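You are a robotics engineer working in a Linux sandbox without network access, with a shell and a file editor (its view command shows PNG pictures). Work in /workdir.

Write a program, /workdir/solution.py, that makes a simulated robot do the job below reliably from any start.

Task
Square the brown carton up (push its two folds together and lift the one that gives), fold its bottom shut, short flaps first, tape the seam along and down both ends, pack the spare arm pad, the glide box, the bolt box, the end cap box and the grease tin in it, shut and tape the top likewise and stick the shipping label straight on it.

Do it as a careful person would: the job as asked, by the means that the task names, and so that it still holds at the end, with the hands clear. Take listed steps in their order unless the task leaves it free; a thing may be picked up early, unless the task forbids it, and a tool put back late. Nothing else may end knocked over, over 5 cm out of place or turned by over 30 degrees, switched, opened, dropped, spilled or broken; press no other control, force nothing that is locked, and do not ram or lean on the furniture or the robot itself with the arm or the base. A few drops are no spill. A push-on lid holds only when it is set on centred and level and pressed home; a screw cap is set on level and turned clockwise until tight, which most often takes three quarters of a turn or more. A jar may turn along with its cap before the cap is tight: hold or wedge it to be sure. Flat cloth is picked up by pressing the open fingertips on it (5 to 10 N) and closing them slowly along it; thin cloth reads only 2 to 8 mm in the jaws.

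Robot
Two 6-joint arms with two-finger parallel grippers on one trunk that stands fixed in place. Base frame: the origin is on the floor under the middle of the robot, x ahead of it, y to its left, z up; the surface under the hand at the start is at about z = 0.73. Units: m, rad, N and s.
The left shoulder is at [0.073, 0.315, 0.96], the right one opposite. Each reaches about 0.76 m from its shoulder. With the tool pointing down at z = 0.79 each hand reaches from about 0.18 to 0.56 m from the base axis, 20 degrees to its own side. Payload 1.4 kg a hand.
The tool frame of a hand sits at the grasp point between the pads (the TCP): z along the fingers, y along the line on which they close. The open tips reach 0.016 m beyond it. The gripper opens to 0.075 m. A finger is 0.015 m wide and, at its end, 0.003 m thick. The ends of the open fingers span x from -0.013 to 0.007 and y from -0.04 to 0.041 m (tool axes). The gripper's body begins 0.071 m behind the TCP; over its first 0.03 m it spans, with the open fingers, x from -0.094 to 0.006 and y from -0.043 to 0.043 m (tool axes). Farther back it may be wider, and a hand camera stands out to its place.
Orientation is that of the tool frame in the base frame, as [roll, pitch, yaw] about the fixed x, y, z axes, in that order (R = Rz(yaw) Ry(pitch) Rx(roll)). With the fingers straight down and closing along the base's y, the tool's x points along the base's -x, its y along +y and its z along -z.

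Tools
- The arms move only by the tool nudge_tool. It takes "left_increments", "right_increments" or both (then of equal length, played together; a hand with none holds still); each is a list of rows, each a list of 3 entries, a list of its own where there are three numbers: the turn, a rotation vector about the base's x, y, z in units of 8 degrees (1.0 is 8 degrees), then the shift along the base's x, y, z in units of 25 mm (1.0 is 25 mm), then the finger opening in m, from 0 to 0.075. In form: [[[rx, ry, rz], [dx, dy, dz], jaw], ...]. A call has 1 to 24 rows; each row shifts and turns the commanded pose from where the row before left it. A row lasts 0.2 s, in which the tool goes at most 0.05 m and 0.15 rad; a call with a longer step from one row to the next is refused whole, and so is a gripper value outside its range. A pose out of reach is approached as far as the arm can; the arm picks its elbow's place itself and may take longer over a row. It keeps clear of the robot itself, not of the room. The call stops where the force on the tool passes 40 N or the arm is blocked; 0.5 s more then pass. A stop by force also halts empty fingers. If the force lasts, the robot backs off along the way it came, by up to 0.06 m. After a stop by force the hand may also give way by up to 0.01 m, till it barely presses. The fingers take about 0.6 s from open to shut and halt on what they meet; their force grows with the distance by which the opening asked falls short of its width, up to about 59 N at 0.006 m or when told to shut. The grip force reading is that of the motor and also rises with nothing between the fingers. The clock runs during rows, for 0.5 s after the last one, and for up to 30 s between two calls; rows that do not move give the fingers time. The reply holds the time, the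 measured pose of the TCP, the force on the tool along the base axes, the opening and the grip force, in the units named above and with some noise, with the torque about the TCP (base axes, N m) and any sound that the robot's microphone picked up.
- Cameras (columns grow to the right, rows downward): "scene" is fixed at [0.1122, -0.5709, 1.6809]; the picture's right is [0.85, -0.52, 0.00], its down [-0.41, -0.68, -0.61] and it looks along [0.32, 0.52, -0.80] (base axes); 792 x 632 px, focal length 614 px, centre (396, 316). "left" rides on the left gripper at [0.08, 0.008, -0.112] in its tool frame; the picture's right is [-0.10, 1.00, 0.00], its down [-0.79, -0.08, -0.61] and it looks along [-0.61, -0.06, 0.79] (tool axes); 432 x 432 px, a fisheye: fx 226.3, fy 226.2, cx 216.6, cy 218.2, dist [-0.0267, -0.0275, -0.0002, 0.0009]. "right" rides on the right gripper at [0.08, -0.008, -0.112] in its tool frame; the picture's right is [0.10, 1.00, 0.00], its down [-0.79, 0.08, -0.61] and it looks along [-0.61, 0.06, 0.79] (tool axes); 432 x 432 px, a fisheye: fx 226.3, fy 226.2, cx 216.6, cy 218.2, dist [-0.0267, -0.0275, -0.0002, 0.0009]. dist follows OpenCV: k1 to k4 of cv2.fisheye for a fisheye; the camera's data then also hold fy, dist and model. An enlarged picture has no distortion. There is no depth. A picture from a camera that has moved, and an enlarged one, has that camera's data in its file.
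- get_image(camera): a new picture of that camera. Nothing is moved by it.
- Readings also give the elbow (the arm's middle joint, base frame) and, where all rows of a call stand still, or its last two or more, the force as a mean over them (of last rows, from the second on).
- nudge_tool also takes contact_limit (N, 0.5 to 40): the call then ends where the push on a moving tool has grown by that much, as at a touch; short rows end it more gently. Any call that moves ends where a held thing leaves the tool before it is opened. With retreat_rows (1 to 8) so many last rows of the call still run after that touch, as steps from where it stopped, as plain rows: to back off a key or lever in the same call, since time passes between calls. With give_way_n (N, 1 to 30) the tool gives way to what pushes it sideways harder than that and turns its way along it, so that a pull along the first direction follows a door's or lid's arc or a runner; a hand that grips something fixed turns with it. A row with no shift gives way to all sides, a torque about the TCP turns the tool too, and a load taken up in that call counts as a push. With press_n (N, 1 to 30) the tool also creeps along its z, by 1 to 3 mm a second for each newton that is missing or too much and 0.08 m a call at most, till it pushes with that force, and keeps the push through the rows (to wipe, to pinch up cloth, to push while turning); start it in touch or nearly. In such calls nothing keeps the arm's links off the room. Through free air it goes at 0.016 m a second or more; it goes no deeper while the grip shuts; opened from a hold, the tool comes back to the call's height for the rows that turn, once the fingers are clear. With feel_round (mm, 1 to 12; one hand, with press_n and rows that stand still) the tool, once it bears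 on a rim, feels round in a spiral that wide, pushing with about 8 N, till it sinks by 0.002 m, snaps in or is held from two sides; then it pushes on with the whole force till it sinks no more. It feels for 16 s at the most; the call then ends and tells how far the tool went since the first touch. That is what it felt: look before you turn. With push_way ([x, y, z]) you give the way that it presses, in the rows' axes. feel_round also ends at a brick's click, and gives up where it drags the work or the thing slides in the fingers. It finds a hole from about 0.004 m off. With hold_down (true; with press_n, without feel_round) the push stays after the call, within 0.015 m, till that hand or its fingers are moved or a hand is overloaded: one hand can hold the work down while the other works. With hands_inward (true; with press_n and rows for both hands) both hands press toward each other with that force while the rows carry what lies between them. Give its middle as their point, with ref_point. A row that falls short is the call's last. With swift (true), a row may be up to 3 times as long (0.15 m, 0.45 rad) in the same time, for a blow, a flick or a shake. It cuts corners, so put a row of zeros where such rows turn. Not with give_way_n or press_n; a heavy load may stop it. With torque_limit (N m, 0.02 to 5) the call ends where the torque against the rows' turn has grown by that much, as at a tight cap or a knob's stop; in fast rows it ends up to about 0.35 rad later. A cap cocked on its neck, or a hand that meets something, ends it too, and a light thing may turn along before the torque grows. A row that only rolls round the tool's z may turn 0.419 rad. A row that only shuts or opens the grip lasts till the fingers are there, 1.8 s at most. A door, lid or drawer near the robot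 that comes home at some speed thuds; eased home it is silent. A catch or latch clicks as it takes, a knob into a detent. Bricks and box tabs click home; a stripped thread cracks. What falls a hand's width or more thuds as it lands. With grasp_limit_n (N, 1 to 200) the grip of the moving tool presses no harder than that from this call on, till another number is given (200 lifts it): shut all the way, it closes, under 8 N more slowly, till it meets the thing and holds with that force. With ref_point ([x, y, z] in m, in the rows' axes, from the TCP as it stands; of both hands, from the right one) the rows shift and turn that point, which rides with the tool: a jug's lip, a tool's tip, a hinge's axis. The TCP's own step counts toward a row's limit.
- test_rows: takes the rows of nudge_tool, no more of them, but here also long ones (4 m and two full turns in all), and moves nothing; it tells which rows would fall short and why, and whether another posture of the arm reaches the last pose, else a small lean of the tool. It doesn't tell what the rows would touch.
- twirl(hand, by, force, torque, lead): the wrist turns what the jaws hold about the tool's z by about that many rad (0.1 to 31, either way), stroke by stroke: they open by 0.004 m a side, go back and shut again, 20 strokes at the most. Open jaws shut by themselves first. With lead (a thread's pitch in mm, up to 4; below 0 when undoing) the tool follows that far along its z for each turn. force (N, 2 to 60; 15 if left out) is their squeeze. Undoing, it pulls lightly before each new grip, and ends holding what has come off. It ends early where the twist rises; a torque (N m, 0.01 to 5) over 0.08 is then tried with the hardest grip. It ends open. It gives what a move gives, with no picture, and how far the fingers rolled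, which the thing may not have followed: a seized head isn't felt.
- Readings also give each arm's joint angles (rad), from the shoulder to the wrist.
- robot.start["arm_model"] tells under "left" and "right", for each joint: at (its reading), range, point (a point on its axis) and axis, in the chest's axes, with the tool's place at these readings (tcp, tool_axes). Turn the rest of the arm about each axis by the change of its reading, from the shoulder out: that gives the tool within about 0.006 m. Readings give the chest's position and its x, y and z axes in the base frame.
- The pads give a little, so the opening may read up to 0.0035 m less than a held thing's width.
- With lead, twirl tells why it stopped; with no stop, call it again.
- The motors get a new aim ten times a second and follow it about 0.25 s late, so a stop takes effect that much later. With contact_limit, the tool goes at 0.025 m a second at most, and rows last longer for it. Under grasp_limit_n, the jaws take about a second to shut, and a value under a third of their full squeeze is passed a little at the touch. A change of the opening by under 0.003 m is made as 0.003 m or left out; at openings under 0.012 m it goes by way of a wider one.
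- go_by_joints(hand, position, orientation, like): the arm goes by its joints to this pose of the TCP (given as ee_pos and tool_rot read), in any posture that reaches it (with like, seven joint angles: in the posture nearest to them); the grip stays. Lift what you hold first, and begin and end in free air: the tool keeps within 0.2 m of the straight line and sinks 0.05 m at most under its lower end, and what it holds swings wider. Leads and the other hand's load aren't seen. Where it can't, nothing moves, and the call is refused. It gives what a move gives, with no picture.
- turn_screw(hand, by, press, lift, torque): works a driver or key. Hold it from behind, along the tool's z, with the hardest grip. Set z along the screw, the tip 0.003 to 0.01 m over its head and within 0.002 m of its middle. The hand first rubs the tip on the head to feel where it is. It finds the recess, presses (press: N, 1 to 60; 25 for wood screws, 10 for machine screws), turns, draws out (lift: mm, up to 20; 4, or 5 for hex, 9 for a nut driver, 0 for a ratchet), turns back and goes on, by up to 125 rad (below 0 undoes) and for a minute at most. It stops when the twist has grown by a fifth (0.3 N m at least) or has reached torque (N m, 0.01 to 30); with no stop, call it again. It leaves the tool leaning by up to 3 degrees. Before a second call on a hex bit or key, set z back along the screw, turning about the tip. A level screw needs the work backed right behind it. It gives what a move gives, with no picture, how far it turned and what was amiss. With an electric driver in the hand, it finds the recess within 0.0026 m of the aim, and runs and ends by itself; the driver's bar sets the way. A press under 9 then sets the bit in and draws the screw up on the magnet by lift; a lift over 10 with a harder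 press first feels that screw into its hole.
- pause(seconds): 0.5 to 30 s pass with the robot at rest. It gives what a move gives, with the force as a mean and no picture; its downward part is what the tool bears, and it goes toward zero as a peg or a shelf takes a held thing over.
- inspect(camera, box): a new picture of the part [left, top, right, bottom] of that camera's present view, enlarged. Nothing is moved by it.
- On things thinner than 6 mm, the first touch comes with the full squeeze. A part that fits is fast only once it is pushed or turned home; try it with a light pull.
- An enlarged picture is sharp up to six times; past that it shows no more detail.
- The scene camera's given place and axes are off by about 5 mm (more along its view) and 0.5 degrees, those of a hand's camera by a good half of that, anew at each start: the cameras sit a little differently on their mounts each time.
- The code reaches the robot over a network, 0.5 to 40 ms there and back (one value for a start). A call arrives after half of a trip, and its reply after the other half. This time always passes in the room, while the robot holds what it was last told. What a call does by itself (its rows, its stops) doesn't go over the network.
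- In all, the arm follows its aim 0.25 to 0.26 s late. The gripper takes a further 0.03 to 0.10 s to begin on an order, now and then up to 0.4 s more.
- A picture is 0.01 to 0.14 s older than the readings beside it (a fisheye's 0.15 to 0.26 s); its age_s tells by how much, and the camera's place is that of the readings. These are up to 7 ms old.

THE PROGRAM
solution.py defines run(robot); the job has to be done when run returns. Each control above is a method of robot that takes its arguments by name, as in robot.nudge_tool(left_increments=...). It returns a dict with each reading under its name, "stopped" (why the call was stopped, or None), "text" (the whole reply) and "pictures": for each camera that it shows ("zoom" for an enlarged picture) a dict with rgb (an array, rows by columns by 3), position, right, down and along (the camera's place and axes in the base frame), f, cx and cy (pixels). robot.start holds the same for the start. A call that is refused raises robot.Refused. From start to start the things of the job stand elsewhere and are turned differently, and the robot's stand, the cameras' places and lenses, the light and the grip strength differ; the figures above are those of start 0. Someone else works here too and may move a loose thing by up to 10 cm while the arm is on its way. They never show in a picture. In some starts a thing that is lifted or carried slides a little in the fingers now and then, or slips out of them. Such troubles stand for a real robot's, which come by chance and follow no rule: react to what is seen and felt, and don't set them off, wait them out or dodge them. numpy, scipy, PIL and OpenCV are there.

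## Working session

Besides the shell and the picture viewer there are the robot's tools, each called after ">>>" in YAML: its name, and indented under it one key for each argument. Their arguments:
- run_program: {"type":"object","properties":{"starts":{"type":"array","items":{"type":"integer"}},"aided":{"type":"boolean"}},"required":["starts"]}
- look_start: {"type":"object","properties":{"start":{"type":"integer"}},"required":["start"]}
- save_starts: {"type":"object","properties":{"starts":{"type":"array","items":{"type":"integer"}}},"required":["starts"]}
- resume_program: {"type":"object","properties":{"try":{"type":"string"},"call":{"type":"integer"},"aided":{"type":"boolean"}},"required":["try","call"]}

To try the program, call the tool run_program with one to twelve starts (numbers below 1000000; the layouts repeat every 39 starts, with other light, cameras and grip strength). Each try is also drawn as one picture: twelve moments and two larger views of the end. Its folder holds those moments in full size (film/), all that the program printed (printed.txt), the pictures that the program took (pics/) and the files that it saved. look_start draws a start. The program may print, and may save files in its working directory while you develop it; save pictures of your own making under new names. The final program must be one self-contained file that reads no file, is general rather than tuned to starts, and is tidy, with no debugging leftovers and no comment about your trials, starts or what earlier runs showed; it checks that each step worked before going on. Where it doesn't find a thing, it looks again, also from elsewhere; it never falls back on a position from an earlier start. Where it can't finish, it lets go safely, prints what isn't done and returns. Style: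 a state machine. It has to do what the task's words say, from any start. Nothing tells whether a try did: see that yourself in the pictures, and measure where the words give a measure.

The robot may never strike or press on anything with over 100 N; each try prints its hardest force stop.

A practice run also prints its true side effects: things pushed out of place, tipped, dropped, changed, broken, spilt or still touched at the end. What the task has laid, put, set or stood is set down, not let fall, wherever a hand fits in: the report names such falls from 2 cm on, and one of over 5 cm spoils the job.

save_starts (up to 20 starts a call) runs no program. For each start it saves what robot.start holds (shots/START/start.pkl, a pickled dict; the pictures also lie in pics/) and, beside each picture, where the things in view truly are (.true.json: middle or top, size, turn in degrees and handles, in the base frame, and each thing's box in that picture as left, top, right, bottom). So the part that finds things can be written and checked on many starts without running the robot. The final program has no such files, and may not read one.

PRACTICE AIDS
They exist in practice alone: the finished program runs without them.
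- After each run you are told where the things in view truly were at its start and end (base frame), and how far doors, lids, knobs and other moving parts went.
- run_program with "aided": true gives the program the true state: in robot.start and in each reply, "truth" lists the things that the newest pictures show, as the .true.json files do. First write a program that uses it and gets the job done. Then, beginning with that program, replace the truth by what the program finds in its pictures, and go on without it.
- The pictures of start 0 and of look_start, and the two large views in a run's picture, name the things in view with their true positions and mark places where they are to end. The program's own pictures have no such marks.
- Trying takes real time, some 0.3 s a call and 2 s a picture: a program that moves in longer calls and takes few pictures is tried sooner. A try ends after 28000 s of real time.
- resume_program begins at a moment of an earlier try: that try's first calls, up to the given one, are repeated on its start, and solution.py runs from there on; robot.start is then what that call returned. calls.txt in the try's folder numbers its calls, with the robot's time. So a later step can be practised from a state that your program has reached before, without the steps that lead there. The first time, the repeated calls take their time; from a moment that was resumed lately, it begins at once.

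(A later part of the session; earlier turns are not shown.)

>>> run_program:
  starts: [39,40,41,45,48,52,57,58]
  aided: true

```text
start 39: the program ran to its end; ended at 1142 s after 824 calls; force stops 0; side effects: none; picture: runs/091_start39/film.png
truly, at the start (base frame, m): brown carton middle [0.481, 0.063, 0.732], turned -85.0 degrees; spare arm pad middle [0.39, 0.377, 0.754], turned 89.0 degrees; brown carton inside top [0.437, 0.059, 0.818], turned -85.0 degrees; glide box middle [0.599, 0.334, 0.761], turned 89.0 degrees; bolt box middle [0.504, 0.33, 0.757], turned 89.0 degrees; end cap box middle [0.601, 0.429, 0.759], turned 179.0 degrees; grease tin middle [0.496, 0.426, 0.757], turned 89.0 degrees; shipping label middle [0.524, -0.477, 0.817], turned -91.0 degrees; red tape gun middle [0.506, -0.321, 0.771], turned -1.0 degrees; packing board middle [0.511, -0.407, 0.736], turned -91.0 degrees; label feeder middle [0.55, -0.477, 0.779], turned -91.0 degrees; brown carton right bottom flap middle [0.409, -0.149, 0.735], turned to -0.0 degrees (shut 90.0, open 0.0); brown carton back bottom flap middle [0.402, -0.114, 0.742], turned to 0.0 degrees (shut 90.0, open 0.0); teal work t-shirt middle [0.477, 0.672, 0.774], its own corners (two of the hem, then the upper outer ends) [[0.383, 0.664, 0.734], [0.488, 0.692, 0.732], [0.397, 0.544, 0.742], [0.408, 0.732, 0.731]], the middle of its top edge [0.588, 0.64, 0.734], 12% lying open; order board middle [0.485, 0.376, 0.736], turned 89.0 degrees; brown carton back wall middle [0.496, -0.106, 0.742], turned to 178.0 degrees (shut 90.0, open 0.0)
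truly, at the end (base frame, m): brown carton middle [0.5, -0.078, 0.782], turned -171.0 degrees; shipping label middle [0.496, -0.041, 0.835], turned -82.0 degrees; order board middle [0.484, 0.38, 0.736], turned 90.0 degrees; label feeder middle [0.551, -0.477, 0.779], turned -91.0 degrees; packing board middle [0.511, -0.407, 0.736], turned -91.0 degrees; red tape gun middle [0.505, -0.318, 0.771], turned -1.0 degrees; teal work t-shirt middle [0.477, 0.672, 0.774], its own corners (two of the hem, then the upper outer ends) [[0.383, 0.664, 0.734], [0.488, 0.692, 0.732], [0.397, 0.544, 0.742], [0.408, 0.732, 0.731]], the middle of its top edge [0.588, 0.64, 0.734], 12% lying open; brown carton back wall middle [0.468, 0.092, 0.782], turned to 91.3 degrees (shut 90.0, open 0.0); brown carton back top flap middle [0.476, 0.05, 0.833], turned to 90.3 degrees (shut 90.0, open 0.0); brown carton front top flap middle [0.493, -0.036, 0.833], turned to 90.3 degrees (shut 90.0, open 0.0)
truly, parts that move: brown carton right bottom flap turns from 90 (shut) to 0 (open) degrees: -0 at the start, -0 to 150.3 on the way, 89.7 at the end; brown carton back bottom flap turns from 90 (shut) to 0 (open) degrees: 0 at the start, -1.5 to 90.3 on the way, 90 at the end; brown carton back wall turns from 90 (shut) to 0 (open) degrees: 178 at the start, 45 to 178 on the way, 91.3 at the end; brown carton left bottom flap turns from 90 (shut) to 0 (open) degrees: 0 at the start, -1.2 to 153.6 on the way, 89.7 at the end; brown carton left wall turns from 90 (shut) to 0 (open) degrees: 2 at the start, 2 to 111.3 on the way, 88.7 at the end; brown carton front bottom flap turns from 90 (shut) to 0 (open) degrees: 0 at the start, -1.2 to 90.4 on the way, 90 at the end; brown carton left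 top flap turns from 90 (shut) to 0 (open) degrees: 0 at the start, 0 to 141.2 on the way, 90.3 at the end; brown carton front top flap turns from 90 (shut) to 0 (open) degrees: 0 at the start, -2.6 to 90.4 on the way, 90.3 at the end
The job is done.

start 40: the program ran to its end; ended at 1185 s after 861 calls; force stops 0; side effects: none; picture: runs/091_start40/film.png
truly, at the start (base frame, m): brown carton middle [0.439, 0.037, 0.732], turned -101.0 degrees; spare arm pad middle [0.496, 0.352, 0.754], turned 81.0 degrees; brown carton inside top [0.396, 0.045, 0.818], turned -101.0 degrees; glide box middle [0.698, 0.281, 0.761], turned 81.0 degrees; bolt box middle [0.603, 0.29, 0.757], turned 81.0 degrees; end cap box middle [0.712, 0.374, 0.759], turned 171.0 degrees; grease tin middle [0.608, 0.386, 0.757], turned 81.0 degrees; shipping label middle [0.539, -0.485, 0.817], turned -83.0 degrees; red tape gun middle [0.499, -0.333, 0.771], turned 7.0 degrees; packing board middle [0.516, -0.417, 0.736], turned -83.0 degrees; brown carton left bottom flap middle [0.357, 0.088, 0.739], turned to 0.0 degrees (shut 90.0, open 0.0); label feeder middle [0.565, -0.482, 0.779], turned -83.0 degrees; brown carton right bottom flap middle [0.314, -0.148, 0.735], turned to -0.0 degrees (shut 90.0, open 0.0); brown carton front bottom flap middle [0.347, 0.054, 0.732], turned to 0.0 degrees (shut 90.0, open 0.0); brown carton right wall middle [0.402, -0.165, 0.735], turned to 2.0 degrees (shut 90.0, open 0.0); brown carton left wall middle [0.446, 0.071, 0.739], turned to 2.0 degrees (shut 90.0, open 0.0)
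truly, at the end (base frame, m): brown carton middle [0.494, -0.102, 0.782], turned -173.0 degrees; shipping label middle [0.49, -0.06, 0.835], turned -84.0 degrees; red tape gun middle [0.5, -0.331, 0.771], turned 8.0 degrees; packing board middle [0.516, -0.417, 0.736], turned -83.0 degrees; label feeder middle [0.565, -0.482, 0.779], turned -83.0 degrees; teal work t-shirt middle [0.477, 0.622, 0.774], its own corners (two of the hem, then the upper outer ends) [[0.383, 0.614, 0.734], [0.488, 0.642, 0.732], [0.397, 0.494, 0.742], [0.408, 0.682, 0.731]], the middle of its top edge [0.588, 0.59, 0.734], 12% lying open; order board middle [0.578, 0.34, 0.736], turned 82.0 degrees; brown carton front top flap middle [0.489, -0.059, 0.833], turned to 90.3 degrees (shut 90.0, open 0.0); brown carton right top flap middle [0.403, -0.024, 0.827], turned to 93.2 degrees (shut 90.0, open 0.0); brown carton back wall middle [0.469, 0.07, 0.782], turned to 91.4 degrees (shut 90.0, open 0.0); brown carton right wall middle [0.361, -0.03, 0.782], turned to 88.6 degrees (shut 90.0, open 0.0)
truly, parts that move: brown carton left bottom flap turns from 90 (shut) to 0 (open) degrees: 0 at the start, 0 to 149 on the way, 89.7 at the end; brown carton right bottom flap turns from 90 (shut) to 0 (open) degrees: -0 at the start, -0.6 to 148.4 on the way, 89.7 at the end; brown carton front bottom flap turns from 90 (shut) to 0 (open) degrees: 0 at the start, -1.6 to 90.3 on the way, 90 at the end; brown carton right wall turns from 90 (shut) to 0 (open) degrees: 2 at the start, 2 to 135 on the way, 88.6 at the end; brown carton left wall turns from 90 (shut) to 0 (open) degrees: 2 at the start, 2 to 96.8 on the way, 88.6 at the end; brown carton back wall turns from 90 (shut) to 0 (open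) degrees: 178 at the start, 45 to 178 on the way, 91.4 at the end; brown carton back bottom flap turns from 90 (shut) to 0 (open) degrees: 0 at the start, -1.5 to 90.3 on the way, 90 at the end; brown carton back top flap turns from 90 (shut) to 0 (open) degrees: 0 at the start, -0.3 to 90.4 on the way, 90.3 at the end
squeeze: a fingertip slipped off its fold
The job is done.

start 41: the program ran to its end; ended at 1278 s after 929 calls; force stops 1, the hardest at 40 N; side effects: none; picture: runs/091_start41/film.png
truly, at the start (base frame, m): brown carton middle [0.418, 0.022, 0.732], turned -82.0 degrees; spare arm pad middle [0.763, 0.298, 0.754], turned -86.0 degrees; brown carton inside top [0.374, 0.016, 0.818], turned -82.0 degrees; glide box middle [0.551, 0.322, 0.761], turned -86.0 degrees; bolt box middle [0.645, 0.334, 0.757], turned -86.0 degrees; end cap box middle [0.558, 0.227, 0.759], turned 4.0 degrees; grease tin middle [0.662, 0.24, 0.757], turned -86.0 degrees; shipping label middle [0.533, -0.491, 0.817], turned -86.0 degrees; brown carton front bottom flap middle [0.325, 0.01, 0.732], turned to 0.0 degrees (shut 90.0, open 0.0); brown carton left bottom flap middle [0.324, 0.045, 0.739], turned to 0.0 degrees (shut 90.0, open 0.0); brown carton back bottom flap middle [0.347, -0.159, 0.742], turned to 0.0 degrees (shut 90.0, open 0.0); teal work t-shirt middle [0.477, 0.622, 0.774], its own corners (two of the hem, then the upper outer ends) [[0.383, 0.614, 0.734], [0.488, 0.642, 0.732], [0.397, 0.494, 0.742], [0.408, 0.682, 0.731]], the middle of its top edge [0.588, 0.59, 0.734], 12% lying open; brown carton left wall middle [0.413, 0.057, 0.739], turned to 2.0 degrees (shut 90.0, open 0.0); brown carton back wall middle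 [0.44, -0.146, 0.742], turned to 178.0 degrees (shut 90.0, open 0.0); brown carton front top flap middle [0.511, 0.035, 0.732], turned to 0.0 degrees (shut 90.0, open 0.0); brown carton left top flap middle [0.502, 0.069, 0.739], turned to 0.0 degrees (shut 90.0, open 0.0)
truly, at the end (base frame, m): brown carton middle [0.487, -0.136, 0.782], turned -174.0 degrees; shipping label middle [0.479, -0.092, 0.835], turned -85.0 degrees; red tape gun middle [0.499, -0.338, 0.771], turned 4.0 degrees; packing board middle [0.516, -0.432, 0.736], turned -86.0 degrees; label feeder middle [0.561, -0.499, 0.779], turned -86.0 degrees; teal work t-shirt middle [0.477, 0.622, 0.774], its own corners (two of the hem, then the upper outer ends) [[0.383, 0.614, 0.734], [0.488, 0.642, 0.732], [0.397, 0.494, 0.742], [0.408, 0.682, 0.731]], the middle of its top edge [0.588, 0.59, 0.734], 12% lying open; brown carton front top flap middle [0.482, -0.093, 0.833], turned to 90.2 degrees (shut 90.0, open 0.0); brown carton right top flap middle [0.396, -0.056, 0.826], turned to 93.8 degrees (shut 90.0, open 0.0); brown carton right wall middle [0.353, -0.062, 0.782], turned to 87.7 degrees (shut 90.0, open 0.0); order board middle [0.655, 0.293, 0.736], turned -88.0 degrees
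truly, parts that move: brown carton front bottom flap turns from 90 (shut) to 0 (open) degrees: 0 at the start, -5.7 to 90.4 on the way, 90 at the end; brown carton left bottom flap turns from 90 (shut) to 0 (open) degrees: 0 at the start, -1.1 to 155.7 on the way, 89.7 at the end; brown carton back bottom flap turns from 90 (shut) to 0 (open) degrees: 0 at the start, -4.7 to 90.3 on the way, 90 at the end; brown carton left wall turns from 90 (shut) to 0 (open) degrees: 2 at the start, 2 to 100.2 on the way, 87.7 at the end; brown carton back wall turns from 90 (shut) to 0 (open) degrees: 178 at the start, 48.6 to 178 on the way, 92.3 at the end; brown carton front top flap turns from 90 (shut) to 0 (open) degrees: 0 at the start, -2.4 to 90.3 on the way, 90.2 at the end; brown carton left top flap turns from 90 (shut) to 0 (open) degrees: 0 at the start, 0 to 141.2 on the way, 90 at the end; brown carton back top flap turns from 90 (shut) to 0 (open) degrees: 0 at the start, -0.5 to 90.4 on the way, 90.3 at the end
squeeze: a fingertip slipped off its fold
squeeze: stopped in row 5 (right hand): the force on the tool passed its limit at 40 N (the readings are from after the stop); the commanded pose is now the measured one
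tape: stopped in row 9 (right hand): the held thing left the tool; the commanded pose is now the measured one
The job is done.

start 45: the program ran to its end; ended at 1280 s after 942 calls; force stops 0; side effects: none; picture: runs/091_start45/film.png
truly, at the start (base frame, m): brown carton middle [0.397, 0.182, 0.732], turned -86.0 degrees; spare arm pad middle [0.6, 0.439, 0.754], turned -93.0 degrees; brown carton inside top [0.352, 0.179, 0.818], turned -86.0 degrees; glide box middle [0.393, 0.49, 0.761], turned -93.0 degrees; bolt box middle [0.488, 0.49, 0.757], turned -93.0 degrees; end cap box middle [0.387, 0.396, 0.759], turned -3.0 degrees; grease tin middle [0.493, 0.395, 0.757], turned -93.0 degrees; shipping label middle [0.533, -0.332, 0.817], turned -88.0 degrees; brown carton back bottom flap middle [0.316, 0.006, 0.742], turned to 0.0 degrees (shut 90.0, open 0.0); brown carton back wall middle [0.41, 0.013, 0.742], turned to 178.0 degrees (shut 90.0, open 0.0); brown carton front bottom flap middle [0.303, 0.175, 0.732], turned to 0.0 degrees (shut 90.0, open 0.0); brown carton left bottom flap middle [0.305, 0.21, 0.739], turned to 0.0 degrees (shut 90.0, open 0.0); brown carton left wall middle [0.394, 0.217, 0.739], turned to 2.0 degrees (shut 90.0, open 0.0); brown carton back top flap middle [0.503, 0.02, 0.742], turned to 0.0 degrees (shut 90.0, open 0.0); brown carton front top flap middle [0.49, 0.189, 0.732], turned to 0.0 degrees (shut 90.0, open 0.0); brown carton left top flap middle [0.484, 0.224, 0.739], turned to 0.0 degrees (shut 90.0, open 0.0)
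truly, at the end (base frame, m): brown carton middle [0.492, -0.043, 0.782], turned -171.0 degrees; shipping label middle [0.481, -0.001, 0.835], turned -80.0 degrees; order board middle [0.513, 0.446, 0.736], turned -95.0 degrees; label feeder middle [0.559, -0.331, 0.779], turned -88.0 degrees; packing board middle [0.516, -0.262, 0.736], turned -88.0 degrees; brown carton back wall middle [0.461, 0.128, 0.782], turned to 91.4 degrees (shut 90.0, open 0.0); red tape gun middle [0.51, -0.173, 0.771], turned 3.0 degrees; brown carton back top flap middle [0.468, 0.085, 0.833], turned to 90.3 degrees (shut 90.0, open 0.0); brown carton right top flap middle [0.398, 0.031, 0.826], turned to 94.3 degrees (shut 90.0, open 0.0); teal work t-shirt middle [0.477, 0.773, 0.774], its own corners (two of the hem, then the upper outer ends) [[0.383, 0.764, 0.734], [0.487, 0.792, 0.732], [0.396, 0.644, 0.742], [0.408, 0.832, 0.731]], the middle of its top edge [0.587, 0.74, 0.734], 12% lying open
truly, parts that move: brown carton back bottom flap turns from 90 (shut) to 0 (open) degrees: 0 at the start, 0 to 90.4 on the way, 90 at the end; brown carton back wall turns from 90 (shut) to 0 (open) degrees: 178 at the start, 45 to 178 on the way, 91.4 at the end; brown carton front bottom flap turns from 90 (shut) to 0 (open) degrees: 0 at the start, 0 to 90.4 on the way, 90 at the end; brown carton left bottom flap turns from 90 (shut) to 0 (open) degrees: 0 at the start, -1.1 to 153.6 on the way, 89.7 at the end; brown carton left wall turns from 90 (shut) to 0 (open) degrees: 2 at the start, 2 to 95.3 on the way, 88.6 at the end; brown carton back top flap turns from 90 (shut) to 0 (open) degrees: 0 at the start, -0.9 to 90.5 on the way, 90.3 at the end; brown carton front top flap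 turns from 90 (shut) to 0 (open) degrees: 0 at the start, -2.4 to 90.4 on the way, 90.3 at the end; brown carton left top flap turns from 90 (shut) to 0 (open) degrees: 0 at the start, 0 to 141.2 on the way, 90.6 at the end
tape: the tape didn't stick all the way
The job is done.

start 48: the program ran to its end; ended at 1138 s after 819 calls; force stops 0; side effects: none; picture: runs/091_start48/film.png
truly, at the start (base frame, m): brown carton middle [0.444, 0.139, 0.732], turned -87.0 degrees; spare arm pad middle [0.703, 0.415, 0.754], turned -81.0 degrees; brown carton inside top [0.4, 0.136, 0.818], turned -87.0 degrees; glide box middle [0.489, 0.423, 0.761], turned -81.0 degrees; bolt box middle [0.582, 0.442, 0.757], turned -81.0 degrees; end cap box middle [0.503, 0.329, 0.759], turned 9.0 degrees; grease tin middle [0.606, 0.35, 0.757], turned -81.0 degrees; shipping label middle [0.572, -0.391, 0.817], turned -92.0 degrees; brown carton back bottom flap middle [0.36, -0.036, 0.742], turned to 0.0 degrees (shut 90.0, open 0.0); brown carton front bottom flap middle [0.351, 0.133, 0.732], turned to 0.0 degrees (shut 90.0, open 0.0); brown carton left bottom flap middle [0.353, 0.169, 0.739], turned to 0.0 degrees (shut 90.0, open 0.0); brown carton back wall middle [0.454, -0.031, 0.742], turned to 178.0 degrees (shut 90.0, open 0.0); brown carton left wall middle [0.442, 0.174, 0.739], turned to 2.0 degrees (shut 90.0, open 0.0); brown carton back top flap middle [0.548, -0.026, 0.742], turned to 0.0 degrees (shut 90.0, open 0.0); brown carton front top flap middle [0.538, 0.144, 0.732], turned to 0.0 degrees (shut 90.0, open 0.0); brown carton left top flap middle [0.532, 0.179, 0.739], turned to 0.0 degrees (shut 90.0, open 0.0)
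truly, at the end (base frame, m): brown carton middle [0.496, -0.046, 0.782], turned -169.0 degrees; shipping label middle [0.485, -0.005, 0.835], turned -79.0 degrees; label feeder middle [0.599, -0.392, 0.779], turned -92.0 degrees; packing board middle [0.56, -0.321, 0.736], turned -92.0 degrees; order board middle [0.592, 0.4, 0.736], turned -84.0 degrees; red tape gun middle [0.557, -0.235, 0.771], turned -1.0 degrees; brown carton back wall middle [0.458, 0.124, 0.782], turned to 91.4 degrees (shut 90.0, open 0.0); brown carton back top flap middle [0.467, 0.081, 0.833], turned to 90.3 degrees (shut 90.0, open 0.0); teal work t-shirt middle [0.527, 0.722, 0.774], its own corners (two of the hem, then the upper outer ends) [[0.433, 0.714, 0.734], [0.538, 0.742, 0.732], [0.447, 0.594, 0.742], [0.458, 0.782, 0.731]], the middle of its top edge [0.638, 0.69, 0.734], 12% lying open; brown carton right top flap middle [0.4, 0.025, 0.827], turned to 93.0 degrees (shut 90.0, open 0.0)
truly, parts that move: brown carton back bottom flap turns from 90 (shut) to 0 (open) degrees: 0 at the start, -4.1 to 90.3 on the way, 90 at the end; brown carton front bottom flap turns from 90 (shut) to 0 (open) degrees: 0 at the start, -6 to 90.3 on the way, 90 at the end; brown carton left bottom flap turns from 90 (shut) to 0 (open) degrees: 0 at the start, -0.4 to 151.9 on the way, 89.7 at the end; brown carton back wall turns from 90 (shut) to 0 (open) degrees: 178 at the start, 45 to 178 on the way, 91.4 at the end; brown carton left wall turns from 90 (shut) to 0 (open) degrees: 2 at the start, 2 to 135 on the way, 88.6 at the end; brown carton back top flap turns from 90 (shut) to 0 (open) degrees: 0 at the start, -1.4 to 90.4 on the way, 90.3 at the end; brown carton front top flap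 turns from 90 (shut) to 0 (open) degrees: 0 at the start, -1.5 to 90.4 on the way, 90.3 at the end; brown carton left top flap turns from 90 (shut) to 0 (open) degrees: 0 at the start, 0 to 141.2 on the way, 90.1 at the end
The job is done.

start 52: the program ran to its end; ended at 1158 s after 832 calls; force stops 0; side effects: none; picture: runs/091_start52/film.png
truly, at the start (base frame, m): brown carton middle [0.421, -0.042, 0.732], turned -89.0 degrees; spare arm pad middle [0.422, 0.282, 0.754], turned 93.0 degrees; brown carton inside top [0.376, -0.043, 0.818], turned -89.0 degrees; glide box middle [0.634, 0.255, 0.761], turned 93.0 degrees; bolt box middle [0.539, 0.244, 0.757], turned 93.0 degrees; end cap box middle [0.628, 0.349, 0.759], turned -177.0 degrees; grease tin middle [0.524, 0.338, 0.757], turned 93.0 degrees; shipping label middle [0.517, -0.55, 0.817], turned -91.0 degrees; teal work t-shirt middle [0.477, 0.572, 0.774], its own corners (two of the hem, then the upper outer ends) [[0.383, 0.564, 0.734], [0.488, 0.592, 0.732], [0.397, 0.444, 0.742], [0.408, 0.632, 0.731]], the middle of its top edge [0.588, 0.54, 0.734], 12% lying open; brown carton back bottom flap middle [0.33, -0.213, 0.742], turned to 0.0 degrees (shut 90.0, open 0.0); red tape gun middle [0.498, -0.395, 0.771], turned -1.0 degrees; packing board middle [0.503, -0.48, 0.736], turned -91.0 degrees; brown carton back wall middle [0.423, -0.212, 0.742], turned to 178.0 degrees (shut 90.0, open 0.0); label feeder middle [0.543, -0.55, 0.779], turned -91.0 degrees; order board middle [0.517, 0.288, 0.736], turned 93.0 degrees; brown carton back top flap middle [0.517, -0.211, 0.742], turned to 0.0 degrees (shut 90.0, open 0.0)
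truly, at the end (base frame, m): brown carton middle [0.492, -0.142, 0.782], turned -177.0 degrees; shipping label middle [0.492, -0.102, 0.835], turned -88.0 degrees; red tape gun middle [0.497, -0.389, 0.771], turned -1.0 degrees; teal work t-shirt middle [0.477, 0.572, 0.774], its own corners (two of the hem, then the upper outer ends) [[0.383, 0.564, 0.734], [0.488, 0.592, 0.732], [0.397, 0.444, 0.742], [0.408, 0.632, 0.731]], the middle of its top edge [0.588, 0.54, 0.734], 12% lying open; packing board middle [0.503, -0.48, 0.736], turned -91.0 degrees; label feeder middle [0.543, -0.551, 0.779], turned -90.0 degrees; order board middle [0.506, 0.287, 0.736], turned 93.0 degrees; brown carton front top flap middle [0.49, -0.099, 0.833], turned to 90.3 degrees (shut 90.0, open 0.0); brown carton right top flap middle [0.407, -0.058, 0.828], turned to 90.9 degrees (shut 90.0, open 0.0); brown carton right wall middle [0.364, -0.061, 0.782], turned to 88.6 degrees (shut 90.0, open 0.0)
truly, parts that move: brown carton back bottom flap turns from 90 (shut) to 0 (open) degrees: 0 at the start, -1.8 to 90.3 on the way, 90 at the end; brown carton back wall turns from 90 (shut) to 0 (open) degrees: 178 at the start, 45 to 178 on the way, 91.4 at the end; brown carton back top flap turns from 90 (shut) to 0 (open) degrees: 0 at the start, -0.9 to 90.3 on the way, 90.2 at the end; brown carton left wall turns from 90 (shut) to 0 (open) degrees: 2 at the start, 2 to 96.2 on the way, 88.6 at the end; brown carton left bottom flap turns from 90 (shut) to 0 (open) degrees: 0 at the start, -0.4 to 150.6 on the way, 89.7 at the end; brown carton front bottom flap turns from 90 (shut) to 0 (open) degrees: 0 at the start, -1.8 to 90.4 on the way, 90 at the end; brown carton left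 top flap turns from 90 (shut) to 0 (open) degrees: 0 at the start, 0 to 141.1 on the way, 90 at the end; brown carton front top flap turns from 90 (shut) to 0 (open) degrees: 0 at the start, -2.7 to 90.3 on the way, 90.3 at the end
The job is done.

start 57: the program ran to its end; ended at 1075 s after 788 calls; force stops 0; side effects: none; picture: runs/091_start57/film.png
truly, at the start (base frame, m): brown carton middle [0.422, 0.003, 0.732], turned -58.0 degrees; spare arm pad middle [0.556, 0.267, 0.754], turned -96.0 degrees; brown carton inside top [0.385, -0.021, 0.818], turned -58.0 degrees; glide box middle [0.351, 0.328, 0.761], turned -96.0 degrees; bolt box middle [0.446, 0.324, 0.757], turned -96.0 degrees; end cap box middle [0.341, 0.234, 0.759], turned -6.0 degrees; grease tin middle [0.446, 0.228, 0.757], turned -96.0 degrees; shipping label middle [0.485, -0.565, 0.817], turned -90.0 degrees; brown carton left bottom flap middle [0.328, -0.015, 0.739], turned to 0.0 degrees (shut 90.0, open 0.0); brown carton front bottom flap middle [0.343, -0.047, 0.732], turned to 0.0 degrees (shut 90.0, open 0.0); teal work t-shirt middle [0.427, 0.572, 0.774], its own corners (two of the hem, then the upper outer ends) [[0.333, 0.564, 0.734], [0.438, 0.592, 0.732], [0.347, 0.444, 0.742], [0.358, 0.632, 0.731]], the middle of its top edge [0.538, 0.54, 0.734], 12% lying open; brown carton left wall middle [0.404, 0.033, 0.739], turned to 2.0 degrees (shut 90.0, open 0.0); brown carton back bottom flap middle [0.434, -0.191, 0.742], turned to 0.0 degrees (shut 90.0, open 0.0); brown carton right bottom flap middle [0.456, -0.218, 0.735], turned to -0.0 degrees (shut 90.0, open 0.0); brown carton back wall middle [0.513, -0.14, 0.742], turned to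 178.0 degrees (shut 90.0, open 0.0); brown carton left top flap middle [0.48, 0.081, 0.739], turned to 0.0 degrees (shut 90.0, open 0.0)
truly, at the end (base frame, m): brown carton middle [0.493, -0.147, 0.782], turned -174.0 degrees; shipping label middle [0.484, -0.105, 0.835], turned -86.0 degrees; red tape gun middle [0.464, -0.409, 0.771], turned 0.0 degrees; teal work t-shirt middle [0.427, 0.572, 0.774], its own corners (two of the hem, then the upper outer ends) [[0.333, 0.564, 0.734], [0.438, 0.592, 0.732], [0.347, 0.444, 0.742], [0.358, 0.632, 0.731]], the middle of its top edge [0.538, 0.54, 0.734], 12% lying open; packing board middle [0.47, -0.495, 0.736], turned -90.0 degrees; label feeder middle [0.511, -0.565, 0.779], turned -90.0 degrees; order board middle [0.461, 0.277, 0.736], turned -96.0 degrees; brown carton front top flap middle [0.489, -0.105, 0.833], turned to 90.3 degrees (shut 90.0, open 0.0); brown carton right top flap middle [0.404, -0.068, 0.826], turned to 94.1 degrees (shut 90.0, open 0.0); brown carton right wall middle [0.361, -0.073, 0.782], turned to 88.7 degrees (shut 90.0, open 0.0)
truly, parts that move: brown carton left bottom flap turns from 90 (shut) to 0 (open) degrees: 0 at the start, -0.5 to 154 on the way, 89.7 at the end; brown carton front bottom flap turns from 90 (shut) to 0 (open) degrees: 0 at the start, -4 to 90.4 on the way, 90 at the end; brown carton left wall turns from 90 (shut) to 0 (open) degrees: 2 at the start, 2 to 135 on the way, 88.7 at the end; brown carton back bottom flap turns from 90 (shut) to 0 (open) degrees: 0 at the start, -3.2 to 90.4 on the way, 90 at the end; brown carton right bottom flap turns from 90 (shut) to 0 (open) degrees: -0 at the start, -0.9 to 144.8 on the way, 89.7 at the end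; brown carton back wall turns from 90 (shut) to 0 (open) degrees: 178 at the start, 45 to 178 on the way, 91.3 at the end; brown carton left top flap turns from 90 (shut) to 0 (open) degrees: 0 at the start, 0 to 141.1 on the way, 90.6 at the end; brown carton right wall turns from 90 (shut) to 0 (open) degrees: 2 at the start, 2 to 135 on the way, 88.7 at the end
The job is done.

start 58: the program ran to its end; ended at 1665 s after 1229 calls; force stops 0; side effects: none; picture: runs/091_start58/film.png
truly, at the start (base frame, m): brown carton middle [0.422, 0.184, 0.732], turned -85.0 degrees; spare arm pad middle [0.581, 0.434, 0.754], turned -98.0 degrees; brown carton inside top [0.378, 0.18, 0.818], turned -85.0 degrees; glide box middle [0.378, 0.504, 0.761], turned -98.0 degrees; bolt box middle [0.473, 0.495, 0.757], turned -98.0 degrees; end cap box middle [0.365, 0.41, 0.759], turned -8.0 degrees; grease tin middle [0.469, 0.4, 0.757], turned -98.0 degrees; shipping label middle [0.483, -0.366, 0.817], turned -107.0 degrees; brown carton back bottom flap middle [0.344, 0.006, 0.742], turned to 0.0 degrees (shut 90.0, open 0.0); brown carton front bottom flap middle [0.329, 0.175, 0.732], turned to 0.0 degrees (shut 90.0, open 0.0); brown carton back wall middle [0.438, 0.014, 0.742], turned to 178.0 degrees (shut 90.0, open 0.0); brown carton left bottom flap middle [0.33, 0.21, 0.739], turned to 0.0 degrees (shut 90.0, open 0.0); brown carton left wall middle [0.419, 0.219, 0.739], turned to 2.0 degrees (shut 90.0, open 0.0); brown carton back top flap middle [0.531, 0.023, 0.742], turned to 0.0 degrees (shut 90.0, open 0.0); brown carton front top flap middle [0.516, 0.192, 0.732], turned to 0.0 degrees (shut 90.0, open 0.0); brown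 carton left top flap middle [0.509, 0.227, 0.739], turned to 0.0 degrees (shut 90.0, open 0.0)
truly, at the end (base frame, m): brown carton middle [0.509, -0.035, 0.782], turned -166.0 degrees; end cap box middle [0.497, 0.001, 0.79], turned 17.0 degrees; grease tin middle [0.485, 0.047, 0.806], turned -10.0 degrees; shipping label middle [0.496, -0.017, 0.838], turned -89.0 degrees; label feeder middle [0.508, -0.373, 0.779], turned -107.0 degrees; order board middle [0.487, 0.448, 0.736], turned -98.0 degrees; packing board middle [0.489, -0.294, 0.736], turned -107.0 degrees; red tape gun middle [0.507, -0.21, 0.771], turned -17.0 degrees; brown carton back top flap middle [0.471, 0.099, 0.859], turned to 52.8 degrees (shut 90.0, open 0.0); brown carton back wall middle [0.463, 0.133, 0.782], turned to 91.1 degrees (shut 90.0, open 0.0); brown carton front top flap middle [0.519, -0.073, 0.85], turned to -66.3 degrees (shut 90.0, open 0.0); brown carton right top flap middle [0.409, 0.03, 0.827], turned to 92.3 degrees (shut 90.0, open 0.0); teal work t-shirt middle [0.477, 0.773, 0.774], its own corners (two of the hem, then the upper outer ends) [[0.383, 0.764, 0.734], [0.487, 0.792, 0.732], [0.396, 0.644, 0.742], [0.408, 0.832, 0.731]], the middle of its top edge [0.587, 0.74, 0.734], 12% lying open
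truly, parts that move: brown carton back bottom flap turns from 90 (shut) to 0 (open) degrees: 0 at the start, -2 to 90.3 on the way, 90 at the end; brown carton front bottom flap turns from 90 (shut) to 0 (open) degrees: 0 at the start, -1.8 to 90.4 on the way, 90 at the end; brown carton back wall turns from 90 (shut) to 0 (open) degrees: 178 at the start, 45 to 178 on the way, 91.1 at the end; brown carton left bottom flap turns from 90 (shut) to 0 (open) degrees: 0 at the start, -1 to 154.4 on the way, 89.7 at the end; brown carton left wall turns from 90 (shut) to 0 (open) degrees: 2 at the start, 2 to 135 on the way, 88.9 at the end; brown carton back top flap turns from 90 (shut) to 0 (open) degrees: 0 at the start, -0.1 to 90.5 on the way, 52.8 at the end; brown carton front top flap turns from 90 (shut) to 0 (open) degrees: 0 at the start, -135.9 to 14.6 on the way, -66.3 at the end; brown carton left top flap turns from 90 (shut) to 0 (open) degrees: 0 at the start, 0 to 141.1 on the way, 86.7 at the end
tape: the roller left the seam
tape: the tape didn't stick all the way
tape: the tape didn't stick all the way
tape: the tape didn't stick all the way
The label doesn't sit straight.
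Not done: tape the top.
```

```bash
cd /workdir; cat runs/091_start58/printed.txt | head; dev/g 091_start58 'return_board' 210 | head -70
```

```text
tape: the roller left the seam
tape: the tape didn't stick all the way
tape: the tape didn't stick all the way
tape: the tape didn't stick all the way
The label doesn't sit straight.
Not done: tape the top.
503 == return_board t=707
505 find met [0.72 0.72] order board at 0.482 0.450 0.729 -8 err -2.4 3.0 -0.7 mm -0.0 deg
509 carton met [0.71] at 0.368 0.036 52 open 92 flaps -2/1/-2/0 err [-0. 3.7 0.5] -0.1 tilt 0 open 87.8 bot 90/90/90/90
524 carton met [0.58] at 0.459 0.038 60 open 92 flaps -1/1/-4/-0 err [1.9 3.1 0.7] -0.7 tilt -0 open 87.8 bot 90/90/90/90
524 == fold_short t=728
529 carton met [0.61] at 0.458 0.036 62 open 93 flaps -1/0/-4/-0 err [1. 0.7 0.7] 0.7 tilt -0 open 87.8 bot 90/90/90/90
532    stroke 18 18 tips 16 14 reach 64 67 T[0.455 0.036 0.782] b-119 tilt -0 open 87.8 bot 90/90/90/90 top -2/11/-0/14 F [ 2 -2 -1] [-3 2 -1]
534    stroke 45 45 tips 42 22 reach 57 62 T[0.455 0.036 0.782] b-119 tilt -0 open 87.8 bot 90/90/90/90 top -2/18/-0/39 F [ 3 -2 -4] [-4 3 -4]
536    stroke 75 75 tips 75 69 reach 52 56 T[0.455 0.036 0.782] b-119 tilt 0 open 87.8 bot 90/90/90/90 top -2/63/-0/69 F [ 2 0 -3] [-1 2 -4]
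538    stroke 110 110 tips 110 104 reach 52 56 T[0.455 0.037 0.782] b-119 tilt 0 open 87.8 bot 90/90/90/90 top -2/101/-0/105 F [ 2 1 -6] [ 2 1 -5]
540    stroke 140 140 tips 133 142 reach 56 71 T[0.455 0.037 0.783] b-119 tilt -0 open 87.8 bot 90/90/90/90 top -2/141/-0/130 F [ 0 1 -5] [ 3 -1 1]
542    bend 146 143 T[0.455 0.037 0.783] b-119 tilt -0 open 87.8 bot 90/90/90/90 top -2/140/-0/143 F [-1 1 -4] [ 2 -1 -3]
544    bend 152 145 T[0.455 0.037 0.783] b-119 tilt 0 open 87.8 bot 90/90/90/90 top -2/141/-0/148 F [-1 1 -3] [ 3 -1 -3]
546    bend 152 144 T[0.455 0.037 0.783] b-119 tilt 0 open 87.8 bot 90/90/90/90 top -2/141/-0/149 F [-1 1 -3] [ 5 -2 -2]
547    ! nudge_tool {'the right wrist leant on something, up to 8 N': ''}
548    bend 145 160 T[0.455 0.014 0.782] b-128 tilt -0 open 87.8 bot 90/90/90/90 top -2/138/-0/152 F [-2 2 -2] [ 2 -2 -1]
549    ! pause {'the right wrist leant on something, up to 4 N': ''}
550    held T[0.455 0.014 0.782] b-128 tilt -0 open 87.8 bot 90/90/90/90 top -2/137/-0/152 F [-2 2 -2] [ 2 -2 -1]
555 carton met [0.38 0.47] at 0.454 0.016 53 open 93 flaps -1/89/-1/88 err [-0.7 1.6 0.7] 0.3 tilt -0 open 87.8 bot 90/90/90/90 top -19/84/-0/92
555 == fold_long t=792
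559 carton met [0.38 0.38] at 0.458 0.018 52 open 93 flaps -1/89/-1/87 err [2.4 3.7 0.7] 0.0 tilt 0 open 87.8 bot 90/90/90/90 top -16/84/-0/92
562    stroke 16 10 tips 18 19 reach 73 87 T[0.456 0.015 0.782] b-127 tilt -0 open 88.7 bot 90/90/90/90 top 14/84/14/92 F [-4 -3 0] [ 3 4 -8]
564    stroke 34 10 tips 28 20 reach 73 87 T[0.456 0.015 0.782] b-127 tilt -0 open 88.7 bot 90/90/90/90 top 15/85/24/92 F [-2 -5 -5] [ 3 3 -8]
568    stroke 30 16 tips 60 25 reach 54 83 T[0.442 -0.008 0.782] b-115 tilt -0 open 88.7 bot 90/90/90/90 top 2/84/9/92 F [-4 1 3] [ 1 3 -2]
570    stroke 30 50 tips 60 59 reach 53 70 T[0.442 -0.008 0.782] b-115 tilt -0 open 88.7 bot 90/90/90/90 top 2/84/9/92 F [-3 2 3] [ 0 1 -1]
574    stroke 32 48 tips 46 56 reach 76 71 T[0.442 -0.008 0.782] b-115 tilt -0 open 88.7 bot 90/90/90/90 top 2/84/12/92 F [ 0 -3 -3] [ 0 1 -1]
576    stroke 50 52 tips 70 61 reach 70 69 T[0.438 -0.018 0.782] b-110 tilt 0 open 88.7 bot 90/90/90/90 top 2/84/11/92 F [ 0 -3 -3] [ 0 1 -1]
578    stroke 70 70 tips 86 87 reach 70 55 T[0.437 -0.022 0.782] b-108 tilt 0 open 88.7 bot 90/90/90/90 top 2/84/11/92 F [ 4 -5 -9] [ 0 1 -1]
580    stroke 90 90 tips 88 100 reach 71 53 T[0.436 -0.031 0.782] b-112 tilt -0 open 88.7 bot 90/90/90/90 top 3/84/15/92 F [ 11 -8 -21] [ 0 2 -4]
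585 carton met [0.12 0.41] at 0.439 -0.028 68 open 91 flaps 54/91/51/89 err [3. 3. 0.7] -0.0 tilt 0 open 88.8 bot 90/90/90/90 top 2/84/9/92
585 == tape t=834
589 carton met [0.33 0.33] at 0.434 -0.017 64 open 91 flaps 55/91/50/89 err [0.4 3.6 0.6] 0.2 tilt -0 open 88.8 bot 90/90/90/90 top -83/84/9/92
603 carton met [0.15 0.32] at 0.473 0.060 57 open 91 flaps 55/90/51/89 err [0.7 2.6 0.6] 0.0 tilt 0 open 88.8 bot 90/90/90/90 top -76/84/9/92
607 find met [0.51] gun at 0.373 -0.301 0.772 73 err 1.7 4.1 0.7 mm -0.1 deg
612 find met [0.36 0.36] gun at 0.374 -0.299 0.773 73 err 3.1 5.9 1.9 mm 0.1 deg
613    down r dp [2 1 2] F [-0.1 -0.5 0.3] jaw 74.2
621 held met [0.45 0.40 0.41 0.08 0.06] moved [ 0.9 -0.7 4.3] turned [-0.1 2.1 -0.5] gun at 0.655 -0.051 0.952 -58 err 5.6 2.1 -1.8 mm -53.7 deg
621 carton met [0.10 0.52] at 0.466 0.002 98 open 91 flaps 54/90/50/89 err [1.7 1.1 0.8] 0.1 tilt -0 open 88.8 bot 90/90/90/90 top -62/84/12/92
628 held met [0.44 0.44 0.41 0.10 0.06] moved [-0.2 0.2 -4.4] turned [-0.2 -2.5 0. ] gun at 0.659 -0.050 0.959 -9 err 4.8 0.5 -0.4 mm -7.2 deg
628 carton met [0.30 0.40] at 0.480 -0.022 90 open 91 flaps 90/90/91/90 err [-0.2 2.3 0.7] -0.1 tilt -0 open 88.7 bot 90/90/90/90 top -62/88/73/92
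634    ! nudge_tool {'heard': 'rip'}
640    TROUBLE tape the roller left the seam T[0.480 -0.024 0.782] b-90 tilt -0 open 88.8 bot 90/90/90/90 top -62/88/74/92 F [ 4 -2 -18] [ 0 0 -1]
640 == recover t=912
645    ! nudge_tool {'heard': 'snap'}
649 carton met [0.66] at 0.481 -0.024 90 open 91 flaps 90/90/90/90 err [1.1 0. 1. ] 0.2 tilt -0 open 88.8 bot 90/90/90/90 top -62/88/43/92
649 == lay_gun t=927
652 held met [0.29 0.28 0.21 0.10 0.05] moved [-0.3 -1. 1.9] turned [-0. -0.7 -0.5] gun at 0.371 -0.301 0.816 74 err 4.1 3.7 1.0 mm 0.4 deg
656    set r dp [2 0 4] F [ 0.4 0.3 -2.2] jaw 21.7
660 find met [0.48] gun at 0.373 -0.301 0.772 73 err 0.9 4.4 0.8 mm -0.1 deg
662 carton met [0.57] at 0.503 -0.015 97 open 91 flaps 90/90/90/91 err [0.7 4.5 0.7] -0.2 tilt 0 open 88.8 bot 90/90/90/90 top -62/86/43/92
662 == tape t=941
666 carton met [0.31 0.31] at 0.501 -0.004 97 open 91 flaps 91/90/93/90 err [0.7 2.1 0.7] -1.3 tilt 0 open 88.8 bot 90/90/90/90 top -60/86/43/92
686 carton met [0.36 0.36] at 0.464 0.056 59 open 91 flaps 91/91/93/91 err [0.3 4.3 0.6] 0.1 tilt 0 open 88.8 bot 90/90/90/90 top -46/85/42/91
690 find met [0.50] gun at 0.373 -0.301 0.772 73 err 1.1 4.1 0.6 mm -0.1 deg
695 find met [0.33 0.33] gun at 0.375 -0.302 0.772 73 err 2.7 3.2 1.1 mm -0.1 deg
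696    down r dp [ 0 -1 1] F [ 0.2 0.8 -1.4] jaw 74.2
705 held met [0.55] moved [ 0.3 -0.5 0.4] turned [ 0.2 -0.1 -0.4] gun at 0.641 -0.050 0.947 -50 err 4.6 3.1 -0.1 mm -14.9 deg
705 carton met [0.55] at 0.464 0.054 59 open 91 flaps 91/90/92/91 err [0.4 2.4 0.7] -0.4 tilt -0 open 88.8 bot 90/90/90/90 top -50/85/42/91
711 held met [0.59] moved [0.5 0.1 0.6] turned [-0.3 1.3 -0.1] gun at 0.641 -0.050 0.947 -77 err 4.4 1.9 -1.3 mm -47.6 deg
711 carton met [0.58] at 0.461 0.053 60 open 91 flaps 91/90/91/90 err [-1.2 2.6 0.7] 0.1 tilt 0 open 88.8 bot 90/90/90/90 top -51/90/90/91
743 held met [0.44 0.42 0.44 0.14 0.04] moved [ 0.7 -0.3 5.1] turned [-0.1 2.3 -0.4] gun at 0.486 0.037 0.990 -53 err 3.6 2.4 -3.6 mm -26.8 deg
743 carton met [0.46] at 0.462 0.054 60 open 91 flaps 91/90/91/90 err [0.1 2.7 0.7] -0.2 tilt 0 open 88.8 bot 90/90/90/90 top -51/92/90/93
768    ! nudge_tool {'heard': 'rip'}
770    ! nudge_tool {'heard': 'snap'}
770 taped near  seam  far rs
775    TROUBLE tape the tape didn't stick all the way T[0.462 0.051 0.782] b-120 tilt -0 open 88.8 bot 90/90/90/90 top -51/87/53/92 F [ 0 0 -1] [-1 -1 0]
775 == recover t=1078
784 carton met [0.65] at 0.463 0.056 60 open 91 flaps 90/90/89/90 err [1. 5.1 1. ] -0.0 tilt -0 open 88.8 bot 90/90/90/90 top -51/87/53/92
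784 == lay_gun t=1091
787 held met [0.40 0.39 0.26 0.09 0.06] moved [-0.2 -0.6 -0.9] turned [-0.1 -3.3 -0.3] gun at 0.372 -0.302 0.815 74 err 3.9 3.7 -1.9 mm 1.7 deg
```

```bash
cd /workdir; cat src/poses.py | cut -c1-200; cat dev/g dev/pc dev/o
```

```text
# ---------------------------------------------------------------- where the hands go

LEFT_FOLD, RIGHT_FOLD = LENGTH / 2, -LENGTH / 2 - WIDTH
LID, END, CRADLE_JAW, PINCH_DEPTH = CREASES[0] + CARD, LENGTH / 2 + CARD, 0.06, 0.018
PINCHED = CREASES[1] + FLAP - PINCH_DEPTH
CARRYING_GRIP = tool((-0.075, -0.015, -0.004), (np.tan(10 * DEG), 0, -1), -X)
TAPING_GRIP = tool((-0.075, -0.015, -0.004), (np.tan(12 * DEG), 0, -1), X)
GUN_BALLS = np.vstack([chain((-0.14, -0.015, 0), (-0.03, -0.015, 0), 0.019, 6),
                       chain(ROLLER - 0.016 * Z, ROLLER + 0.016 * Z, 0.014, 3), [[0.11, -0.025, 0, 0.028]],
                       [(0.036 + 0.03 * np.cos(a), 0.0095 + 0.03 * np.sin(a), 0, 0.028) for a in np.arange(8) * np.pi / 4]])
# Views for matching arms and cameras: the fingertips from the carton's middle, forward lean, inward tilt, roll.
SURVEY = (((-0.03, 0.17, 0.045), 10, 30, 0), ((0.0, 0.13, 0.12), 20, 40, 85), ((0.0, 0.26, 0.16), 10, -15, -70),
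          ((-0.06, 0.14, 0.17), 55, 10, 20), ((-0.02, 0.33, 0.15), 10, 0, 10))


def slanted(hand, place, point, lean, tilt, camera=-X):
    """Fingertips at a point of a place, pointing down, ahead by lean and toward the other hand by tilt (degrees)."""
    return place @ poke(point, (np.tan(lean * DEG), -SIDE[hand] * np.tan(tilt * DEG), -1), camera)


def park(hand):
    return slanted(hand, np.eye(4), (0.335, SIDE[hand] * 0.42, 0.985), 14, 6)


def survey_pose(hand, middle, view, more):
    (x, y, z), lean, tilt, roll = view
    pose = slanted(hand, level(np.clip(middle[0], 0.42, 0.44), middle[1], 0), (x, SIDE[hand] * y, z), lean + more, tilt)
    return pose @ turn(SIDE[hand] * roll * DEG * Z)


def right_fold(opening):
    """How far the right fold goes left and up as the lying carton opens (degrees)."""
    a = opening * DEG
    return WIDTH * vec(0, np.cos(FLAT) - np.cos(a), np.sin(a) - np.sin(FLAT)) - CARD * np.sin(a) * Y


def cradle(place, opening, lean, out=0.0):
    """The right hand's open jaws over the lying carton's upper right corner."""
    tilt = np.interp(opening, (40, 93, 111), (25, 32, 6))
    sin, cos = np.sin(tilt * DEG), np.cos(tilt * DEG)
    sunk = np.interp(opening, (60, 90, 93, 111), (CRADLE_JAW * sin * sin / cos, 0, 0, -0.009))
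    corner = vec(0, RIGHT_FOLD, 0.014) + right_fold(opening)
    return slanted('right', place, corner + (0, CRADLE_JAW / 2 * cos + sunk - out, -CRADLE_JAW / 2 * sin), lean, tilt)


def pinch(hand, middle, opening, slope, depth=PINCH_DEPTH):
    """Jaws round the edge of a short flap of the open tube, sloping down to the front wall by so many degrees."""
    wall = middle @ wall_frames(opening)[2 - SIDE[hand]]
    way = vec(np.cos(slope * DEG), -SIDE[hand] * np.sin(slope * DEG), 0)
    return wall @ poke((depth - CREASES[1] - FLAP, 0, 0), way, -SIDE[hand] * Y)


def tipped(start, end, angle, lift):
    """The tube's middle on its way from lying at start to standing at end, as it turns over its far flaps' edges."""
    first, a = apply(start, -PINCHED * X), angle * DEG
    spot = [np.interp(angle, (0, 50, 90), way) for way in zip(first, (0.375, end[1, 3]), end[:2, 3])]
    yaw = np.interp(angle, (0, 50, 90), (heading(start), 0, heading(end)))
    z = TABLE + (PINCHED + CREASES[0] + FLAP) * np.sin(a) + (WIDTH / 2 + CARD) * np.cos(a) + lift
    return level(spot[0], spot[1], yaw, z) @ turn(a * Y) @ shift(PINCHED * X)


def on_flap(angle, reach, half, crease, off):
    """How far from the standing carton's middle, and how high over it, fingertips are that touch a flap."""
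    sin, cos = np.sin(angle * DEG), np.cos(angle * DEG)
    return half - reach * sin + off * cos, crease + reach * cos + off * sin


def flap_under(hand, centre, short, tip):
    """The angle of the flap under a hand's fingertips, and how far they are from its crease."""
    point = apply(inv(centre), tip)
    inward, up = (WIDTH, LENGTH)[short] / 2 - SIDE[hand] * point[short], point[2] - CREASES[short]
    reach = np.hypot(inward, up)
    return (np.arctan2(inward, up) + np.arcsin(min(1, 0.007 / reach))) / DEG, reach


def on_short_flap(hand, centre, angle, reach, lean, off=0.007):
    """Fingertips on a short flap; as it goes down, the hand's camera swings outward, clear of the long flaps."""
    y, z = on_flap(angle, reach, LENGTH / 2, CREASES[1], off)
    tilts, roll = dict(left=((25, 25, 25, 24), 90), right=((10, 18, 25, 17), -75))[hand]
    swung = np.interp(angle, (45, 95), (0, 1))
    return slanted(hand, centre, (0.015 * (swung - 1), SIDE[hand] * y, z), lean, np.interp(angle, (0, 50, 90, 120), tilts),
                   rot(-swung * roll * DEG * Z) @ -X)


def on_long_flap(hand, centre, angle, reach, lean, off=0.007):
    """The left hand works the back flap and the right hand the front one."""
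    x, z = on_flap(angle, reach, WIDTH / 2, CREASES[0], off)
    if hand == 'left':
        return slanted(hand, centre, (x, 0.06, z), lean, 45, Y)
    return slanted(hand, centre, (-x, 0.06, z), 35 + lean / 2, 30)


def on_both_flaps(centre, angle):
    """The left hand's pose and opening for holding both long flaps down."""
    x, z = on_flap(angle, 0.064, WIDTH / 2, CREASES[0], 0.007)
    return slanted('left', centre, (0, 0.06, z), 0, 45, Y), min(0.075, 2 * x - 0.003)


def brace(centre, height):
    """The left fingertips on the shut carton, beside the gun's way."""
    return slanted('left', centre, (0.06, 0.08, LID + height), -35, 55, Y)


def rolling(centre, y, z, pitch):
    """The gun with its roller at a point over the seam, trailing its nose, which points down by so many degrees."""
    return centre @ shift(0, y, z) @ turn(-np.pi / 2 * Z) @ turn(pitch * DEG * Y) @ turn(np.pi / 2 * X) @ shift(-ROLLER)


def on_long_wall(hand, place, opening, height, swing, out=0.0):
    """Shut fingertips against the middle of a long wall of the standing carton, swung along it by so many degrees."""
    side, sin, cos = SIDE[hand], np.sin(50 * DEG), np.cos(50 * DEG)
    way = vec(-side * cos, -side * sin * np.sin(swing * DEG), -sin * np.cos(swing * DEG))
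    point = side * (WIDTH / 2 * vec(np.sin(opening), -np.cos(opening), 0) + (0.009 + out) * X) + height * Z
    pose = place @ poke(point, way, -place[0, :3])
    return pose @ turn(dict(left=20, right=60)[hand] * DEG * Z)


def on_label(label, back, up, slope):
    """Jaws round the label's near end, which they bend up by so many degrees, and drawn back and up with it."""
    return label @ shift(-0.019 - back, 0, up) @ turn(slope * DEG * Y) @ poke(-0.02 * X, (1, 0.14, 0), Y)
#!/bin/bash
# g RUN [from-regex] [width]: compact log
awk "/${2:-.}/{f=1} f" /workdir/runs/$1/log.txt | grep -vE "${X:-roll |ribs|haul|down[0-9]|grip [lr]}" | sed -E 's/ tilt -?[01] open (89|90)\.[0-9] bot (9[0-9]|\?)\/(9[0-9]|\?)\/(9[0-9]|\?)\/(9[0-9]|\?)//; s/ a\[-?0.00 -?0.00 -?1.00\]//; s/ open 90 / /; s/ top -?[0-2]\/-?[0-2]\/-?[0-2]\/-?[0-2]//' | cut -c1-${3:-170}
#!/usr/bin/env python3
# pc RUN size cols call call ...: sheet of the pictures taken at these calls
exec(open('/workdir/dev/lab.py').read())
run='/workdir/runs/'+sys.argv[1]; s=int(sys.argv[2]); ims=[]
calls=[int(l.split()[0]) for l in open(run+'/calls.txt') if l.split()[0].isdigit() and l.split()[3] in('get_image','inspect')]
files=sorted(glob.glob(run+'/pics/*.png'),key=lambda f:int(os.path.basename(f).split('_')[0]));
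files=files[len(files)-len(calls):] if len(files)>=len(calls) else files
calls=calls[len(calls)-len(files):]
for n in sys.argv[4:]:
    f=files[int(np.argmin(np.abs(np.array(calls)-int(n))))]; i=cv2.imread(f); i=cv2.resize(i,None,fx=s/max(i.shape),fy=s/max(i.shape),interpolation=cv2.INTER_AREA); cv2.putText(i,n+' '+os.path.basename(f),(3,14),0,.5,(0,255,255)); ims.append(i)
sheet(ims,int(sys.argv[3]))
#!/usr/bin/env python3
# o size cols RUN/nNNNN[:plain] ...: what was found, over the pictures of a note
__name__='x'
exec(open('/workdir/dev/t14.py').read())
ims=[]; s=int(sys.argv[1])
for a in sys.argv[3:]:
    a,_,o=a.partition(':'); f=sorted(glob.glob('/workdir/runs/'+a+'*.pkl'))[-1]; j,V,st=state_at(f); d=pickle.load(open(f,'rb'))
    name=d['thing'][0] if d['thing'] else 'carton'
    parts=[] if 'p' in o else placed(d['thing'][1],SHAPES[name]) if d['thing'] else Carton(*d['found']).parts()
    for k,v in enumerate(V):
        if any(c.isdigit() for c in o) and str(k) not in o: continue
        im=draw2(v,v.rgb,parts,j.eyes.parts(name)); ims.append(cv2.resize(im,None,fx=s/max(im.shape),fy=s/max(im.shape),interpolation=cv2.INTER_AREA))
sheet(ims,int(sys.argv[2]))
```

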